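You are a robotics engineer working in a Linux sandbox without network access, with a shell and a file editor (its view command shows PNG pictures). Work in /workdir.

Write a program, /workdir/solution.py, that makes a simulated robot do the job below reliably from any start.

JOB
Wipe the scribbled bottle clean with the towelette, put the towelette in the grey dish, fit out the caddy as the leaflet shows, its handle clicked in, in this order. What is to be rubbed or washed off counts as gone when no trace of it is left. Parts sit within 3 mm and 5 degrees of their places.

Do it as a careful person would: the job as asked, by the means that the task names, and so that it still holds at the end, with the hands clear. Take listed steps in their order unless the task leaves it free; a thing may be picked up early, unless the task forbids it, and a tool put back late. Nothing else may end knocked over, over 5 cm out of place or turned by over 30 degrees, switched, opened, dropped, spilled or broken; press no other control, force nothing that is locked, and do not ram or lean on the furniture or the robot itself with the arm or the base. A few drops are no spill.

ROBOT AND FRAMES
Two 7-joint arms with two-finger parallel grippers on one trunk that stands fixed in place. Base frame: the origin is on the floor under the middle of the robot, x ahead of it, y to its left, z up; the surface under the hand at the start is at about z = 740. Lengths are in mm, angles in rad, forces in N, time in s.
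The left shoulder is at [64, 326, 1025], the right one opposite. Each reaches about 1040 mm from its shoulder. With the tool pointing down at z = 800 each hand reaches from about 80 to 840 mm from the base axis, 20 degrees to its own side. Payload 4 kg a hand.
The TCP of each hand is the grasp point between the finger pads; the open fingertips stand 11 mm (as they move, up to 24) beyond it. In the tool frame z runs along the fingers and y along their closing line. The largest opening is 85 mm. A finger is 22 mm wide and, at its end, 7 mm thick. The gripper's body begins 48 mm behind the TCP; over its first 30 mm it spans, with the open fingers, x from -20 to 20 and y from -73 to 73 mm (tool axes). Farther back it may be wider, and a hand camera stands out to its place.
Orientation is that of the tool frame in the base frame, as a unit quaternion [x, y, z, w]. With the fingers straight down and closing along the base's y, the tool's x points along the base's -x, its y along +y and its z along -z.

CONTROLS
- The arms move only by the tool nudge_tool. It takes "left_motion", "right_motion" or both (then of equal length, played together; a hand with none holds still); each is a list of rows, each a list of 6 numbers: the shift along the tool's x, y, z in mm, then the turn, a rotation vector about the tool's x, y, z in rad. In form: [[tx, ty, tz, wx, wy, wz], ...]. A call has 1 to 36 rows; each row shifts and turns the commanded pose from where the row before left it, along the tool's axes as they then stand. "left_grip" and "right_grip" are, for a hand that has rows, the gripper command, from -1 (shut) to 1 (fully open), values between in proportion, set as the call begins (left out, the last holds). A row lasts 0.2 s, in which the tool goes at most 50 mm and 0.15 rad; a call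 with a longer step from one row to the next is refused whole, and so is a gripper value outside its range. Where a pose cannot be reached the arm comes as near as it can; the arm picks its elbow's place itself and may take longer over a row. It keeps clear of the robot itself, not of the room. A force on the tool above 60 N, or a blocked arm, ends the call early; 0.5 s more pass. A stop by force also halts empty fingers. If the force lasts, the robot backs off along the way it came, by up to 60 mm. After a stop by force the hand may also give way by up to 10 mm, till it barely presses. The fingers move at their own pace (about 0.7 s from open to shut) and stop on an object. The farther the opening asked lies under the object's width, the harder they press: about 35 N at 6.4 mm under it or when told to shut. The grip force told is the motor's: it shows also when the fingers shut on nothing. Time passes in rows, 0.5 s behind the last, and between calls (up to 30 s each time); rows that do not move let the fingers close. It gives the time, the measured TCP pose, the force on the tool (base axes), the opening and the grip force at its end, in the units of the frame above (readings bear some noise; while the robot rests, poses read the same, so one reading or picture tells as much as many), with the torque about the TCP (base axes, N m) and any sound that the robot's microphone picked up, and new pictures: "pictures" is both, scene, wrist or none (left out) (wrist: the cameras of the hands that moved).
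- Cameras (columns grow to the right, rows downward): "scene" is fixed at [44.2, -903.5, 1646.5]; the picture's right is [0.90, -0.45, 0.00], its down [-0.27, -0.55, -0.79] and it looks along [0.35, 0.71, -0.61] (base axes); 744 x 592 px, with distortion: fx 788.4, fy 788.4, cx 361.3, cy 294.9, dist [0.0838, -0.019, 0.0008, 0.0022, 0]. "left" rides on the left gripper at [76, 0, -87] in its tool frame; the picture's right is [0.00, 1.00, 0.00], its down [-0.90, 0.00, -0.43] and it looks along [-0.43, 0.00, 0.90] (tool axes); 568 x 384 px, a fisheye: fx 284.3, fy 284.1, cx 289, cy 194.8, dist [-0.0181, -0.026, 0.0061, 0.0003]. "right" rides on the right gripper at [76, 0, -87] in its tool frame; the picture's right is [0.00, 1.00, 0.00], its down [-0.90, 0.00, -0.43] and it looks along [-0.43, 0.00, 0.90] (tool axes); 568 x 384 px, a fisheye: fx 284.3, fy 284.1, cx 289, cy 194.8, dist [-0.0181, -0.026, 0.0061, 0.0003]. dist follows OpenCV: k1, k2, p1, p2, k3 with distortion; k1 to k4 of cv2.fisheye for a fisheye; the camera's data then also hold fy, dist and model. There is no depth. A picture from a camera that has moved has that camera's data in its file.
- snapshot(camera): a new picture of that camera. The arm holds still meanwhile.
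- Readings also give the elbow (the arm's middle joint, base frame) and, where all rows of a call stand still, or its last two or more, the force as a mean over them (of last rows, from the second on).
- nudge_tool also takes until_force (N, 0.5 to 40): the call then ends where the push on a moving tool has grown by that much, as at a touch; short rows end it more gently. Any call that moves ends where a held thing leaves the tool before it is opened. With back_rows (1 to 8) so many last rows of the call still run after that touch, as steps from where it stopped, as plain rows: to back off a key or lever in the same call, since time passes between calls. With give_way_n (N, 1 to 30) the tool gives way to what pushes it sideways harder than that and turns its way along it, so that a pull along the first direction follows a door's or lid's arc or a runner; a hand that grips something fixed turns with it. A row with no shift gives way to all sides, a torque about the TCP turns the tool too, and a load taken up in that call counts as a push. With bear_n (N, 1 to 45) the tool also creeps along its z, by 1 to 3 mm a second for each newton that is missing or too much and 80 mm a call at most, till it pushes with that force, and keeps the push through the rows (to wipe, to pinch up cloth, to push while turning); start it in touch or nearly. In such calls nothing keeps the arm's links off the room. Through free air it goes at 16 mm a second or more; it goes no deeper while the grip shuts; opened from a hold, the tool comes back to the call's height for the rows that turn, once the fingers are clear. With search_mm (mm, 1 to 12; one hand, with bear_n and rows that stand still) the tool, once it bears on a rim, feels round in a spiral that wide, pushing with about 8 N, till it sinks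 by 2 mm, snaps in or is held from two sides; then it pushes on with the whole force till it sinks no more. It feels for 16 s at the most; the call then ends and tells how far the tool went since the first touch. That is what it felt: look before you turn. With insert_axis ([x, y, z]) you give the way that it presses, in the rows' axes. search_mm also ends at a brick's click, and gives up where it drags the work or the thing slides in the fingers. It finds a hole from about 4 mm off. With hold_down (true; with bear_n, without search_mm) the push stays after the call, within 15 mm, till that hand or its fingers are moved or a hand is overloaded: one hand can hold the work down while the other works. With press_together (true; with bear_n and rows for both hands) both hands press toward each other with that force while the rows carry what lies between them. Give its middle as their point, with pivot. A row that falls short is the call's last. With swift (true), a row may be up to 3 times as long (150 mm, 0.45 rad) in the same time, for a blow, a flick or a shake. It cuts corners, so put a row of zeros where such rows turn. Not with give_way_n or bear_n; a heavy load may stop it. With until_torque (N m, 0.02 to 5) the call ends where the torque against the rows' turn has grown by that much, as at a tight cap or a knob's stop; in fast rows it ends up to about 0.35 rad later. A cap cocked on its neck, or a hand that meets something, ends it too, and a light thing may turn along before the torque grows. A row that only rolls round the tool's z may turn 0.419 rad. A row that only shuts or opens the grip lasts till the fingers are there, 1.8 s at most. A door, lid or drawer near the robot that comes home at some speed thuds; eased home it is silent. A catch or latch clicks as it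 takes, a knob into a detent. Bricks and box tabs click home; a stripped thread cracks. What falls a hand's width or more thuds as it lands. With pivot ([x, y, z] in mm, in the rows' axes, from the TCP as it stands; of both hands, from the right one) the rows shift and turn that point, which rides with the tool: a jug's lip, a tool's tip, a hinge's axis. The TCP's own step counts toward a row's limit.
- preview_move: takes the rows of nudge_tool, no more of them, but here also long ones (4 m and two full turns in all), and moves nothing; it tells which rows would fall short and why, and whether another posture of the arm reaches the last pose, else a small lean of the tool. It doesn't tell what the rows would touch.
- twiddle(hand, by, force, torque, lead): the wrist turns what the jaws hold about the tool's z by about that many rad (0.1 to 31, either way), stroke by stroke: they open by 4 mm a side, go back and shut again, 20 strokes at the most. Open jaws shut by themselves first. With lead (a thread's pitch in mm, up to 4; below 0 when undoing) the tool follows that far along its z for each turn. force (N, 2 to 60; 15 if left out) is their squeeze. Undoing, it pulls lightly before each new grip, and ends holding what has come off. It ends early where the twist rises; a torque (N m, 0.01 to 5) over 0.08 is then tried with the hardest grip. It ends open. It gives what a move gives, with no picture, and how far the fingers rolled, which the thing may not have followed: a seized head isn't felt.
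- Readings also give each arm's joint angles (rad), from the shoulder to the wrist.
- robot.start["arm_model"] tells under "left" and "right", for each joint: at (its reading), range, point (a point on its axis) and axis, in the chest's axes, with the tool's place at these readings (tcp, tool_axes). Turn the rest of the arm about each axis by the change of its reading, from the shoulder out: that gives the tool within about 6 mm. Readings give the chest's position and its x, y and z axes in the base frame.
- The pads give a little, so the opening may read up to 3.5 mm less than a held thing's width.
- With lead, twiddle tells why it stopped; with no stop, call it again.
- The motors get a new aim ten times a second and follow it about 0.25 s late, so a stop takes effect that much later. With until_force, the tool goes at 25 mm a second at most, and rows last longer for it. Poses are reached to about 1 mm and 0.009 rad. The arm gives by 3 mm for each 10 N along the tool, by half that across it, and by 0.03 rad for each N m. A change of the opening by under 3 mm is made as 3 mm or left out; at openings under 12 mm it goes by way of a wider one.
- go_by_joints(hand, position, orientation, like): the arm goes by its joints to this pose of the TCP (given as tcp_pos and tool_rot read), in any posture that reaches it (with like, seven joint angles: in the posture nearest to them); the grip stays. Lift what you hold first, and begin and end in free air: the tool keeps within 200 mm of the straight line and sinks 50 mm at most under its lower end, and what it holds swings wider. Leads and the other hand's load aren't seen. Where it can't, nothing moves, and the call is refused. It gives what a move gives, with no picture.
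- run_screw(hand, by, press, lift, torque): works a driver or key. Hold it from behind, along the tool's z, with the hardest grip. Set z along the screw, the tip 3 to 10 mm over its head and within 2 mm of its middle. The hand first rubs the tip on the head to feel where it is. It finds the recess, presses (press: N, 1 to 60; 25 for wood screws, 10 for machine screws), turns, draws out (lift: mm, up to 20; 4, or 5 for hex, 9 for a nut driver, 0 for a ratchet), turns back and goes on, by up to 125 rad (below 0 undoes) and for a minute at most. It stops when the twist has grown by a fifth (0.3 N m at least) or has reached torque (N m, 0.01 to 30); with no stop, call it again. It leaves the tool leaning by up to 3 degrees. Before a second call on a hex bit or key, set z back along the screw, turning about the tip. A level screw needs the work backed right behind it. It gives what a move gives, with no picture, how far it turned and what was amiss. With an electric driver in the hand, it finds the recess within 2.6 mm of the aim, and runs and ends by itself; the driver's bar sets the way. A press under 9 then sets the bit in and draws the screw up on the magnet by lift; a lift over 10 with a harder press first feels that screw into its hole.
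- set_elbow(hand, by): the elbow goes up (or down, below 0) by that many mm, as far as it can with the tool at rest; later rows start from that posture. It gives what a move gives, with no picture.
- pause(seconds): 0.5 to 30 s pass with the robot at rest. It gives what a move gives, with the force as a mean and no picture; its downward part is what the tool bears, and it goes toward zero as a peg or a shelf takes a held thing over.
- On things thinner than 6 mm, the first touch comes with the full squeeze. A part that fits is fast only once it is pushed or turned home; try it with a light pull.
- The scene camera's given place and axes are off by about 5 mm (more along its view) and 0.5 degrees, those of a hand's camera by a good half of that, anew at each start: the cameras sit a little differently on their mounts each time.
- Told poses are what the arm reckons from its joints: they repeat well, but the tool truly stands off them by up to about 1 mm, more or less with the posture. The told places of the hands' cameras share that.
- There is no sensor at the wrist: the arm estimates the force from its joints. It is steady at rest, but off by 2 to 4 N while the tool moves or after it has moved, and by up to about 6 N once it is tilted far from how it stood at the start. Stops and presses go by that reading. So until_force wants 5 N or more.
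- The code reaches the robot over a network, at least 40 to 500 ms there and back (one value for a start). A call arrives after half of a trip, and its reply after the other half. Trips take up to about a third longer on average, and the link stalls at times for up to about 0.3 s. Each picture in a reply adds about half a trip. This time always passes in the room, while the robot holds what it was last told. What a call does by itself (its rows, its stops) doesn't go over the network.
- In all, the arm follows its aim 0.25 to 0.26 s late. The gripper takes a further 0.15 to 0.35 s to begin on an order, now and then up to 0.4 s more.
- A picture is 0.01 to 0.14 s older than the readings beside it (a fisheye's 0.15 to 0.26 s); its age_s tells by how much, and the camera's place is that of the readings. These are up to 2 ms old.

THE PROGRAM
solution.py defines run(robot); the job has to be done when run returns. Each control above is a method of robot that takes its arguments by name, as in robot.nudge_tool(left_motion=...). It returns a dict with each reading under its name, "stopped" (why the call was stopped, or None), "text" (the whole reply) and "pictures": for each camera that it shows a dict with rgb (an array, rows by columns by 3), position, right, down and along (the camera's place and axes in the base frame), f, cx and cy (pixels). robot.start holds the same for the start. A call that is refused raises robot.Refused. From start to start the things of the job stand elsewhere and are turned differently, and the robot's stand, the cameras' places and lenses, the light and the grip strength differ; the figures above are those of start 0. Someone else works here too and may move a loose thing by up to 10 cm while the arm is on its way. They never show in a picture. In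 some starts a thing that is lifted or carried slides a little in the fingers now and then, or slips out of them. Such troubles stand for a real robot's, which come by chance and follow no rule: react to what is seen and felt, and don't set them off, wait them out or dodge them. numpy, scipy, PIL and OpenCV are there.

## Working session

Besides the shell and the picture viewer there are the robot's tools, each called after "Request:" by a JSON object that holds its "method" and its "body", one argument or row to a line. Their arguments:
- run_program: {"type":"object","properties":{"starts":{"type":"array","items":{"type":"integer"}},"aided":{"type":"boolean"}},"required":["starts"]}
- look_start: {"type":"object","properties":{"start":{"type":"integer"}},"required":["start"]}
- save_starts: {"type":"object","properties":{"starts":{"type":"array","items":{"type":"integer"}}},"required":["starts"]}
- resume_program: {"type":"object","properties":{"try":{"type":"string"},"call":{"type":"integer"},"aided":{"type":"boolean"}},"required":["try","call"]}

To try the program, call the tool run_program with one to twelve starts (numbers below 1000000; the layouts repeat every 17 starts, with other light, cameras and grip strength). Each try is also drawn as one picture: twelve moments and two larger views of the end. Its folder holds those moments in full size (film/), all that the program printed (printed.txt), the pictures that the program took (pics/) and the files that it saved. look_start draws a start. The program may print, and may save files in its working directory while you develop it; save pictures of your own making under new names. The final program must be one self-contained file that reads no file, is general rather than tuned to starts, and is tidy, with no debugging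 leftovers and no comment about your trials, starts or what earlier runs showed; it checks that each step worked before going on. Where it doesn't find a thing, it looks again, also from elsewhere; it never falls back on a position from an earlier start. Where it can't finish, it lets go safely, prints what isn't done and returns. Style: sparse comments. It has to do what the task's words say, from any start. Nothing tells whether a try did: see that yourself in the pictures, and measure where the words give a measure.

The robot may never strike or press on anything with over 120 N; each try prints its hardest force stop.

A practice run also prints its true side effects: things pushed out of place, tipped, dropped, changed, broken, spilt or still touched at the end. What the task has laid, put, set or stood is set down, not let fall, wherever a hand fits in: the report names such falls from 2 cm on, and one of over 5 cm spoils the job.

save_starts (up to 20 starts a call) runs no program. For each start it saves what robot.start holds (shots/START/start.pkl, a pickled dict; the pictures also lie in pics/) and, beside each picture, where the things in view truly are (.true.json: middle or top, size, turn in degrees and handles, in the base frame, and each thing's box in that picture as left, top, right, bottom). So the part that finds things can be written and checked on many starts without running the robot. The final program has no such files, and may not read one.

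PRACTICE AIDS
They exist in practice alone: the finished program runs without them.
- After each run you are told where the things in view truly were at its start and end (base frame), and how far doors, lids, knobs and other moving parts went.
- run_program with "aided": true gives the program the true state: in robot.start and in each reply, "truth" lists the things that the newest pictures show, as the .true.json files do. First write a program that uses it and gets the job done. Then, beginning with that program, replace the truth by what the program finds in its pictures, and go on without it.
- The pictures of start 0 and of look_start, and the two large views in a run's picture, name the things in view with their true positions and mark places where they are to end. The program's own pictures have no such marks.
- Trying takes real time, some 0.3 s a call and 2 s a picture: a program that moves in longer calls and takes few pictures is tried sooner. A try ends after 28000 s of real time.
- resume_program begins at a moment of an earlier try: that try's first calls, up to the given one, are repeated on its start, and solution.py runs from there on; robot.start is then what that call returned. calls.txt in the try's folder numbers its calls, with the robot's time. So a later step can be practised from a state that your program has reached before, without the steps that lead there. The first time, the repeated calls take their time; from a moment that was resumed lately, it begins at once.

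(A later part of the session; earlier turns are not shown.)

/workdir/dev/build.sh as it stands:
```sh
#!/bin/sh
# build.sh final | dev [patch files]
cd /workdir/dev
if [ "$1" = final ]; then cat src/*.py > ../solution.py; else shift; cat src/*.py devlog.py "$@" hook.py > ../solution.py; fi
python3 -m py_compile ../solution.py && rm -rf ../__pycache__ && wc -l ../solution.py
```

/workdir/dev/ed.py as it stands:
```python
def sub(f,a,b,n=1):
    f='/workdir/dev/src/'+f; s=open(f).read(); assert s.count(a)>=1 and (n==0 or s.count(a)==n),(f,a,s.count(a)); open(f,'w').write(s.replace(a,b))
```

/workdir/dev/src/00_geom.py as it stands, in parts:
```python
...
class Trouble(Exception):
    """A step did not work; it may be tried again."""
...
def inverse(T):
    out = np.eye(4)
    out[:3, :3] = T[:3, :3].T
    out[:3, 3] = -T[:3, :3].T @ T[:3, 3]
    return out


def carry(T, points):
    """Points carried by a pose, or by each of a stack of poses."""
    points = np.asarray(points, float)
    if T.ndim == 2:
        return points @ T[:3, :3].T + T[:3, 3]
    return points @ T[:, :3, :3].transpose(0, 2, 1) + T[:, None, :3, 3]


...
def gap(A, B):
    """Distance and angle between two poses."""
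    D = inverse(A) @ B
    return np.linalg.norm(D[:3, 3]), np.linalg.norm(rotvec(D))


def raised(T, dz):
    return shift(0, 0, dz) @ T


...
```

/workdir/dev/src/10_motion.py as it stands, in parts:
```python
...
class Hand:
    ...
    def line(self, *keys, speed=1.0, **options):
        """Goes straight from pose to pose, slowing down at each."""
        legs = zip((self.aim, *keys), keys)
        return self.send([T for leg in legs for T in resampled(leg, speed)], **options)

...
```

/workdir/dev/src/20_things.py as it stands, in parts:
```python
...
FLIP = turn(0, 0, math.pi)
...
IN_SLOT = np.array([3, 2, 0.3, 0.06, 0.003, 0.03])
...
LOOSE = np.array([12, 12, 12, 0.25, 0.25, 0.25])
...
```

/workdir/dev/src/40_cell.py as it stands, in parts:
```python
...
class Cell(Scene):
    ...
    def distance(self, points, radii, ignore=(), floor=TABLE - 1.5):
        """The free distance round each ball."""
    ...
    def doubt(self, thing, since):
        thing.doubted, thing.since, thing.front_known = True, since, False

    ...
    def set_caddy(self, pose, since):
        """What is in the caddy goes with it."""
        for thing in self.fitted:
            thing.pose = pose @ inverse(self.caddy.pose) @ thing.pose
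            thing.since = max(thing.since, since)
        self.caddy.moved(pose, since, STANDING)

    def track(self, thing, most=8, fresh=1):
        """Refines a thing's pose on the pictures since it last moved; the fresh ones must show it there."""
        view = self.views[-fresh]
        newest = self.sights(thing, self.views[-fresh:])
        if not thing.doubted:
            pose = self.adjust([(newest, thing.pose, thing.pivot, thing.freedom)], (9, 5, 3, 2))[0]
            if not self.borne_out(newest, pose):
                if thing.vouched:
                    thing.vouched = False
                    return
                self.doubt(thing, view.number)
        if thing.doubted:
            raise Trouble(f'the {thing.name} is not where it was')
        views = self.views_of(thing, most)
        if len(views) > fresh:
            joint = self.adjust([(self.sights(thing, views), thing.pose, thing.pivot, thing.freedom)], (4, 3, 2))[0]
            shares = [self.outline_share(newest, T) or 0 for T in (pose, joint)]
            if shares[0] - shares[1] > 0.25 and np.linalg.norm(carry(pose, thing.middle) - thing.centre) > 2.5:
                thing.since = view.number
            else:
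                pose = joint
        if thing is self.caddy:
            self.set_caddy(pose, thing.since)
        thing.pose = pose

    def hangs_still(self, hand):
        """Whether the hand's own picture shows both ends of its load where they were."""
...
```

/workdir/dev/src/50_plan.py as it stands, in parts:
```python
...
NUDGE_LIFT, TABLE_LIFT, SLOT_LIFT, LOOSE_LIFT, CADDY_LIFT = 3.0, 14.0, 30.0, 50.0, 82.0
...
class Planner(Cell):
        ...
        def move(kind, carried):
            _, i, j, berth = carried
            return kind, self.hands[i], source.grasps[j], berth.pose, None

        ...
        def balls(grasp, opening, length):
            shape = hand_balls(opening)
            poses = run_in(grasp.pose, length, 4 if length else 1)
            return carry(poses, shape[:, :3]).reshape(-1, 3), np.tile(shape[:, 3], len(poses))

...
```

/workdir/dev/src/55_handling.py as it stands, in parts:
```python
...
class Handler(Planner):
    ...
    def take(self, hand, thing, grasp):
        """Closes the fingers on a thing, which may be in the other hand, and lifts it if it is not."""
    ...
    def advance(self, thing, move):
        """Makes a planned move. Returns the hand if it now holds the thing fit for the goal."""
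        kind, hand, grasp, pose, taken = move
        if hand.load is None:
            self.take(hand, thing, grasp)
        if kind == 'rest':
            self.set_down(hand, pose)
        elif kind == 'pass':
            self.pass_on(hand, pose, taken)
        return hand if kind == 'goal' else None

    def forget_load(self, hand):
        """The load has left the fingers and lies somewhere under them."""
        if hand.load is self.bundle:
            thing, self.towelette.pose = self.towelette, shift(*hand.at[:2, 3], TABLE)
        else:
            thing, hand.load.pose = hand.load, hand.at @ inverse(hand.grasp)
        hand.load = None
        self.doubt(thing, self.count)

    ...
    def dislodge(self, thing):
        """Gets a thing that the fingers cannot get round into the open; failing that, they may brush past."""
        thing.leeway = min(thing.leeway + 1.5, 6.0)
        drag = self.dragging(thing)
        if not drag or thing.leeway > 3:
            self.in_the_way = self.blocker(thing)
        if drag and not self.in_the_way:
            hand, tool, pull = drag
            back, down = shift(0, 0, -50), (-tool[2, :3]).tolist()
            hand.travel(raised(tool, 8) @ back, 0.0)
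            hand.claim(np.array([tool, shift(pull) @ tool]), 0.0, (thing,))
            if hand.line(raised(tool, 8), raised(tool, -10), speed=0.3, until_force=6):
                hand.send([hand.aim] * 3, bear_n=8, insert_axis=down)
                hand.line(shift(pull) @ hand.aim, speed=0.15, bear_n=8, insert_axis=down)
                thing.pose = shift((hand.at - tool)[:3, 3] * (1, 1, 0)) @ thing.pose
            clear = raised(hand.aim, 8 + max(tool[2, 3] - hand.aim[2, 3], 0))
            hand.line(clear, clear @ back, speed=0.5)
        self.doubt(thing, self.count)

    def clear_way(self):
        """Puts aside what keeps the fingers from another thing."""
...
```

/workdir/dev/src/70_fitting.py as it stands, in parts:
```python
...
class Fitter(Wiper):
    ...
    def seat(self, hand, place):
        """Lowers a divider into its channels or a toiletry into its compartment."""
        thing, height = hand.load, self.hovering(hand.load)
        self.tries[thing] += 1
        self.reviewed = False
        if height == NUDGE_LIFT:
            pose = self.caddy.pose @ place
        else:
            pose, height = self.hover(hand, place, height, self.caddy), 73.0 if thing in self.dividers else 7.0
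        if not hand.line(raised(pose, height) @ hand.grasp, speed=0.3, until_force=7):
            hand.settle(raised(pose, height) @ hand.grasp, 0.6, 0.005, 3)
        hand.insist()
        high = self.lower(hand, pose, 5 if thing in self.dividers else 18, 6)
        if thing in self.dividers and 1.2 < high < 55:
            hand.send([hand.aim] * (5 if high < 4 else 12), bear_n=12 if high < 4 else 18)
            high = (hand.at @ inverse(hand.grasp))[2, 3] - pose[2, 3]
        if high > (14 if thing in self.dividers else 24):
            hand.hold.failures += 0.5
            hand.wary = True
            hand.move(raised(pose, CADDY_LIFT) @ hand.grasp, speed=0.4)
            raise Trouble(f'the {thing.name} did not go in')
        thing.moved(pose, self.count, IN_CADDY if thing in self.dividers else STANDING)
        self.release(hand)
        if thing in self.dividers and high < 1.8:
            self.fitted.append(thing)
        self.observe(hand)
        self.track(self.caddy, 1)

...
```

```bash
cd /workdir/dev; python3 - <<'E'
from ed import sub
sub('40_cell.py', """        if thing is self.caddy:
            self.set_caddy(pose, since)
        elif play is IN_SLOT:""", """        if thing is self.caddy:
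            if thing.pose is not None and gap(pose, thing.pose)[1] > math.pi / 2:
                pose = pose @ FLIP
            self.set_caddy(pose, since)
        elif play is IN_SLOT:""")
sub('70_fitting.py', """            hand.move(raised(pose, CADDY_LIFT) @ hand.grasp, speed=0.4)
            raise Trouble(f'the {thing.name} did not go in')""", """            hand.move(raised(pose, CADDY_LIFT) @ hand.grasp, speed=0.4)
            self.doubt(self.caddy, self.count)
            raise Trouble(f'the {thing.name} did not go in')""")
sub('55_handling.py', """        if hand.load is None:
            self.take(hand, thing, grasp)
        if kind == 'rest':""", """        if hand.load is None:
            tangled = self.tangled(thing)
            self.take(hand, thing, grasp)
            if tangled:
                self.doubt(self.caddy, self.count)
                return None
        if kind == 'rest':""")
sub('55_handling.py', """    def forget_load(self, hand):""", """    def tangled(self, thing):
        \"\"\"Whether a thing leans on the caddy, so that moving it may shift the caddy too.\"\"\"
        local = carry(inverse(self.caddy.pose) @ thing.pose, thing.balls[:, :3])
        return thing.play is LOOSE and self.caddy.distance(local).min() < 25

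    def forget_load(self, hand):""")
sub('55_handling.py', """            hand.line(clear, clear @ back, speed=0.5)
        self.doubt(thing, self.count)""", """            hand.line(clear, clear @ back, speed=0.5)
            if self.tangled(thing):
                self.doubt(self.caddy, self.count)
        self.doubt(thing, self.count)""")
E
sed -n 1,110p src/20_things.py; cat src/22_grasps.py
```

```text
# ---------------------------------------------------------------- the things

WOOD, PALE, TEAL, PURPLE, YELLOW, BROWN, GREEN, CREAM, PINK, BLUE, SKY, DARK, FLOOR, PRINT = range(14)
FLIP = turn(0, 0, math.pi)
CADDY_FLOOR, HANDLE_SEAT, LUG_TOP = 3.8, 52.0, 70.0

# How far a pose may be off: shifts along x, y, z and turns about them.
STANDING = np.array([20, 20, 0.2, 0.0012, 0.0012, 0.5])
IN_SLOT = np.array([3, 2, 0.3, 0.06, 0.003, 0.03])
IN_CADDY = np.array([5, 5, 2, 0.04, 0.04, 0.15])
IN_HAND = np.array([2, 0.4, 3, 0.012, 0.05, 0.035])
SWINGING = np.array([0.3, 0.2, 1.5, 0.002, 0.04, 0.003])
PROPPED = np.array([1.5, 3, 0.2, 0.06, 0.015, 0.02])
LOOSE = np.array([12, 12, 12, 0.25, 0.25, 0.25])


def loft(*sections, x=0.0, power=2.0):
    """Rings round the z axis from rows (z, half x, half y, corner x, corner y, colour of the band after it)."""
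    angles = (np.arange(24) + 0.5) * math.pi / 12
    way = np.c_[np.cos(angles), np.sin(angles)]
    way = np.sign(way) * np.abs(way) ** (2 / power)
    rings = [np.c_[np.sign(way) * (hx - rx, hy - ry) + way * (rx, ry) * 1.005 + (x, 0), np.full(24, z)]
             for z, hx, hy, rx, ry, _ in sections]
    return np.array(rings), np.array([[s[-1]] * 24 for s in sections[:-1]])


def solid(*sections, roundness=(1, 1), **shape):
    """A closed loft from rows (z, half x, half y, colour)."""
    (low, _, _, first), (high, _, _, last) = sections[0], sections[-1]
    rows = ((low, 0.01, 0.01, first), *sections, (high, 0.01, 0.01, last))
    return loft(*[(z, hx, hy, roundness[0] * hx, roundness[1] * hy, colour) for z, hx, hy, colour in rows], **shape)


def tray(hx, hy, corner, height, wall, floor, colour, draft=0.0):
    rows = ((0, draft), (height, 0), (height, wall), (floor, wall + draft))
    walls = [(z, hx - d, hy - d, corner - d / 2, corner - d / 2, colour) for z, d in rows]
    return loft((0, *[0.01] * 4, colour), *walls, (floor, *[0.01] * 4, colour))


def tray_boxes(hx, hy, height, wall, floor):
    sides = [block((-hx + 3, hx - 3), sorted((s * hy, s * (hy - wall))), (0, height)) for s in (1, -1)]
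    ends = [block(sorted((s * hx, s * (hx - wall))), (-hy + 3, hy - 3), (0, height)) for s in (1, -1)]
    return [*sides, *ends, block((-hx + 3, hx - 3), (-hy + 3, hy - 3), (0, floor))]


def pipe(path):
    """A round bar in the xz plane from rows (x, z, direction, radius, colour)."""
    angles = np.arange(16)[:, None] * math.pi / 8
    rings = [(x, 0, z) + r * (np.cos(angles) * (math.sin(a), 0, -math.cos(a)) + np.sin(angles) * (0, 1, 0))
             for x, z, a, r, _ in path]
    return np.array(rings), np.array([[row[-1]] * 16 for row in path[:-1]])


def column(hx, hy, z0, z1, radius=None):
    return block((-hx, hx), (-hy, hy), (z0, z1), min(hx, hy) if radius is None else radius)


class Thing:
    """A rigid thing: boxes for keeping clear of it, and a coloured surface for finding it."""

    def __init__(self, name, boxes, parts, samples=170):
        self.name, self.boxes = name, boxes
        self.pose = None
        self.since = 0
        self.play = STANDING
        self.doubted = False
        self.vouched = False
        self.front_known = False
        self.leeway = 0.0
        self.grasps = []
        self.rests = [np.eye(4)]
        self.round = self.soft = False
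        self.crown = np.inf
        self.colour = WOOD
        self.parts = parts
        low, high = np.min([m - h for m, h, _ in boxes], 0), np.max([m + h for m, h, _ in boxes], 0)
        self.middle, self.half = (low + high) / 2, (high - low) / 2
        self.balls = np.vstack([self.filling(*box) for box in boxes])
        if parts:
            self.mesh(parts, samples)

    @staticmethod
    def filling(middle, half, _):
        radius = min(half.min(), 11.0)
        axes = [np.linspace(radius - h, h - radius, 1 + math.ceil((h - radius) / 9)) for h in half]
        grid = np.stack(np.meshgrid(*axes), -1).reshape(-1, 3)
        return np.c_[grid + middle, np.full(len(grid), radius)]

    def mesh(self, parts, samples):
        quads, edges = [], []
        for rings, colours in parts:
            ahead = np.roll(rings, -1, 1)
            a, b, c, d = rings[:-1], ahead[:-1], ahead[1:], rings[1:]
            cross = np.cross(c - a, d - b) / 2
            face = np.dstack([unit(cross), colours])
            quads.append(np.dstack([a, b, c, d, face, np.linalg.norm(cross, axis=-1)]).reshape(-1, 17))
            edges.append(np.dstack([a, d, face, np.roll(face, 1, 1)]).reshape(-1, 14))
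            edges.append(np.dstack([c[:-1], d[:-1], face[1:], face[:-1]]).reshape(-1, 14))
        quads, edges = np.vstack(quads), np.vstack(edges)
        areas = np.cumsum(quads[:, 16])
        quads = quads[np.searchsorted(areas, (np.arange(samples) + 0.5) * areas[-1] / samples)]
        u, v = (np.arange(samples)[:, None] * (0.7549, 0.5698) % 1).T[..., None]
        a, b, c, d = quads[:, :12].reshape(-1, 4, 3).transpose(1, 0, 2)
        self.points = (a + u * (b - a)) * (1 - v) + (d + u * (c - d)) * v
        self.normals, self.colours = quads[:, 12:15], quads[:, 15].astype(int)
        self.colour = np.bincount(self.colours).argmax()
        self.patch = areas[-1] / samples
        lengths = np.linalg.norm(edges[:, 3:6] - edges[:, :3], axis=1)


# ---------------------------------------------------------------- grasps

SEAT, CARRY, WIPE = 'seat', 'carry', 'wipe'


class Grasp:
    """A tool pose in a thing's frame, with the thing's width between the pads and the job that it is fit for."""

    def __init__(self, thing, pose, cost, role=SEAT, spare=14.0):
        self.pose, self.cost, self.role = pose, cost, role
        cloud = carry(inverse(pose), np.vstack([thing.edge_points + s * thing.edge_runs for s in (-0.3, 0, 0.3)]))
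        self.width = 30.0
        for _ in range(2):
            tip = tip_reach(self.width)
            pinched = cloud[(np.abs(cloud - (0, 0, tip - 18.5)) < (11, 60, 18.5)).all(1)]
            self.width = min(2 * np.abs(pinched[:, 1]).max(initial=0), 80.0)
        self.opening = min(self.width + spare, FULL_OPENING)
        swept = cloud[(np.abs(cloud[:, 0]) < 25) & (np.abs(cloud[:, 1]) < self.opening / 2 + 15)]
        self.run_in = float(np.clip(tip - swept[:, 2].min(initial=0) + 30, 65, 95))
        self.sound = 2 < self.width < (43 if thing.soft else 78)
        self.failures = 0
        for opening, back in ((self.width, 0), (self.opening, 0), (self.opening, 20), (self.opening, 40)):
            balls = hand_balls(opening)
            balls = balls[balls[:, 2] < tip - (42 if opening == self.width else -9)]
            gaps = KDTree(cloud).query(balls[:, :3] - (0, 0, back))[0] - balls[:, 3]
            self.sound = self.sound and gaps.min() > 0.5


def from_above(z, spin, pitch, roll=0.0, x=0.0):
    return shift(x, 0, z) @ turn(roll, 0, 0) @ turn(0, 0, spin) @ turn(0, pitch, 0) @ DOWN


def bottle_grasps(thing, height, cap=None):
    """From above or aslant at the given height of the TCP, from the side for a lying bottle, and by the cap."""
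    spins = np.arange(0, 2 * math.pi, math.pi / (8 if thing.round else 2))
    pitches = np.array([0, 0.2, -0.2, 0.4, -0.4, 0.6, -0.6, 0.8, -0.8])
    for spin in spins:
        across = 0.0 if thing.round else 0.7 * abs(math.sin(spin))
        for pitch in pitches:
            yield Grasp(thing, from_above(height - 12 * abs(math.sin(pitch)), spin, pitch), across + abs(pitch))
        wide, thick = thing.half[:2] if across > 0.3 else thing.half[1::-1]
        for pitch, share in ((0.8, 1.4), (1.0, 1.4), (1.3, 1.4), (1.57, 1.4), (0.75, 0.8), (1.0, 0.85), (1.3, 1),
                             (1.57, 1), (1.9, 1), (2.2, 1), (1.2, 1.88), (1.57, 1.84), (1.57, 0.4), (1.9, 0.4)):
            at_end = abs(share - 1) > 0.5
            beyond = tip_reach(20 if at_end else 2 * wide)
            beyond += (11 * abs(math.cos(pitch)) - min(thick, 20) + 4) / math.sin(pitch)
            for side in (1, -1):
                pose = from_above(share * thing.half[2], spin, side * pitch) @ shift(0, 0, -max(beyond, 0))
                yield Grasp(thing, pose, across + pitch + 2 * at_end, CARRY, 10 if at_end else 14)
    for spin in np.arange(0, 2 * math.pi, math.pi / 6) if cap else ():
        for pitch in pitches:
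            z = cap + 25.5 * math.cos(pitch) + 11 * abs(math.sin(pitch))
            yield Grasp(thing, from_above(z, spin, pitch), 0.8 + 1.3 * abs(pitch))


def wiping_grasps(thing):
    """Across the width of the shoulders, with the hand's camera over the front."""
    for lean in (0.26, 0.42, 0.1):
        pose = from_above(98, math.pi / 2, 0, lean)
        yield Grasp(thing, pose, 0.5 + 3 * abs(lean - 0.26), WIPE)


def divider_grasps(thing):
    """By the edges of the tab, by the faces, and across the plate when it lies flat."""
    length = thing.half[0]
    for side in (1, -1):
        for pitch in (0, 0.15, -0.15, 0.3, -0.3, 0.45, -0.45, 0.6, -0.6):
            pose = from_above(59.5, side * math.pi / 2, pitch) @ shift(0, 0, -tip_reach(39))
            yield Grasp(thing, pose, abs(pitch))
        spin = (1 - side) * math.pi / 2
        for pitch in (0, 0.35, -0.35):
            yield Grasp(thing, from_above(74, spin, pitch), 1 + abs(pitch))
        for x in (length - 20, 20 - length):
            for z, pitch in ((56, 0), (44, math.copysign(0.8, x)), (28, math.copysign(1.57, x)), (0, math.pi)):
                yield Grasp(thing, from_above(z, spin, pitch, x=x), 2, CARRY)
        for x in sorted({0, 56, -56, length - 14, 14 - length}):
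            for roll in (math.pi / 2, -math.pi / 2):
                for depth in (1.0, 8.0):
                    pose = from_above(28 if x else 38, spin, 0, x=x)
                    pose = turned_in_place(pose, (roll, 0, 0)) @ shift(0, 0, depth - tip_reach(56 if x else 76))
                    yield Grasp(thing, pose, 1.5 + abs(x) / 200 - depth / 20, CARRY, 10)


def handle_grasps(thing):
    """Round the sleeve from any side, by the bar next to it, and by a leg when it lies flat."""
    for spin in (0, math.pi):
        for roll in (0, 0.2, -0.2, 0.4, -0.4, 0.6, -0.6):
            for pitch in (0, 0.25, -0.25):
                pose = from_above(130, spin, pitch, roll) @ shift(0, 0, -8)
                yield Grasp(thing, pose, abs(roll) + 1.5 * abs(pitch), spare=18)
        for roll in (1.0, -1.0, 1.3, -1.3, 1.57, -1.57, 1.9, -1.9):
            for x in (0, 38, -38, 68, -68):
                for depth in (7.5, 15):
                    pose = from_above(130, spin, 0, roll, x) @ shift(0, 0, depth - tip_reach(18))
                    yield Grasp(thing, pose, 1.5 + abs(x) / 100 - depth / 30, CARRY)
        for x, z, side, pitch in itertools.product((124.5, -124.5), (45, 80), (1, -1), (0, 0.45, -0.45)):
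            pose = shift(x, 0, z) @ turn(side * math.pi / 2, 0, 0) @ from_above(0, spin + math.pi / 2, pitch)
            yield Grasp(thing, pose @ shift(0, 0, 5.5 - 10 * abs(pitch) - tip_reach(12)), 3 + abs(pitch), CARRY)


def grasps_of(thing):
    tops = {'conditioner bottle': (108, 108.5), 'hair oil': (107, 106.5), 'bath foam': (119,), 'hand cream': (114,),
            'deodorant': (105,), 'talc': (104,)}
    if thing.name in tops:
        grasps = list(bottle_grasps(thing, *tops[thing.name]))
        grasps += wiping_grasps(thing) if thing.name == 'conditioner bottle' else []
    else:
        grasps = handle_grasps(thing) if thing.name == 'handle' else divider_grasps(thing)
    return [grasp for grasp in grasps if grasp.sound]
```

```bash
cd /workdir/dev; ./build.sh dev
```

```text
3118 ../solution.py
```

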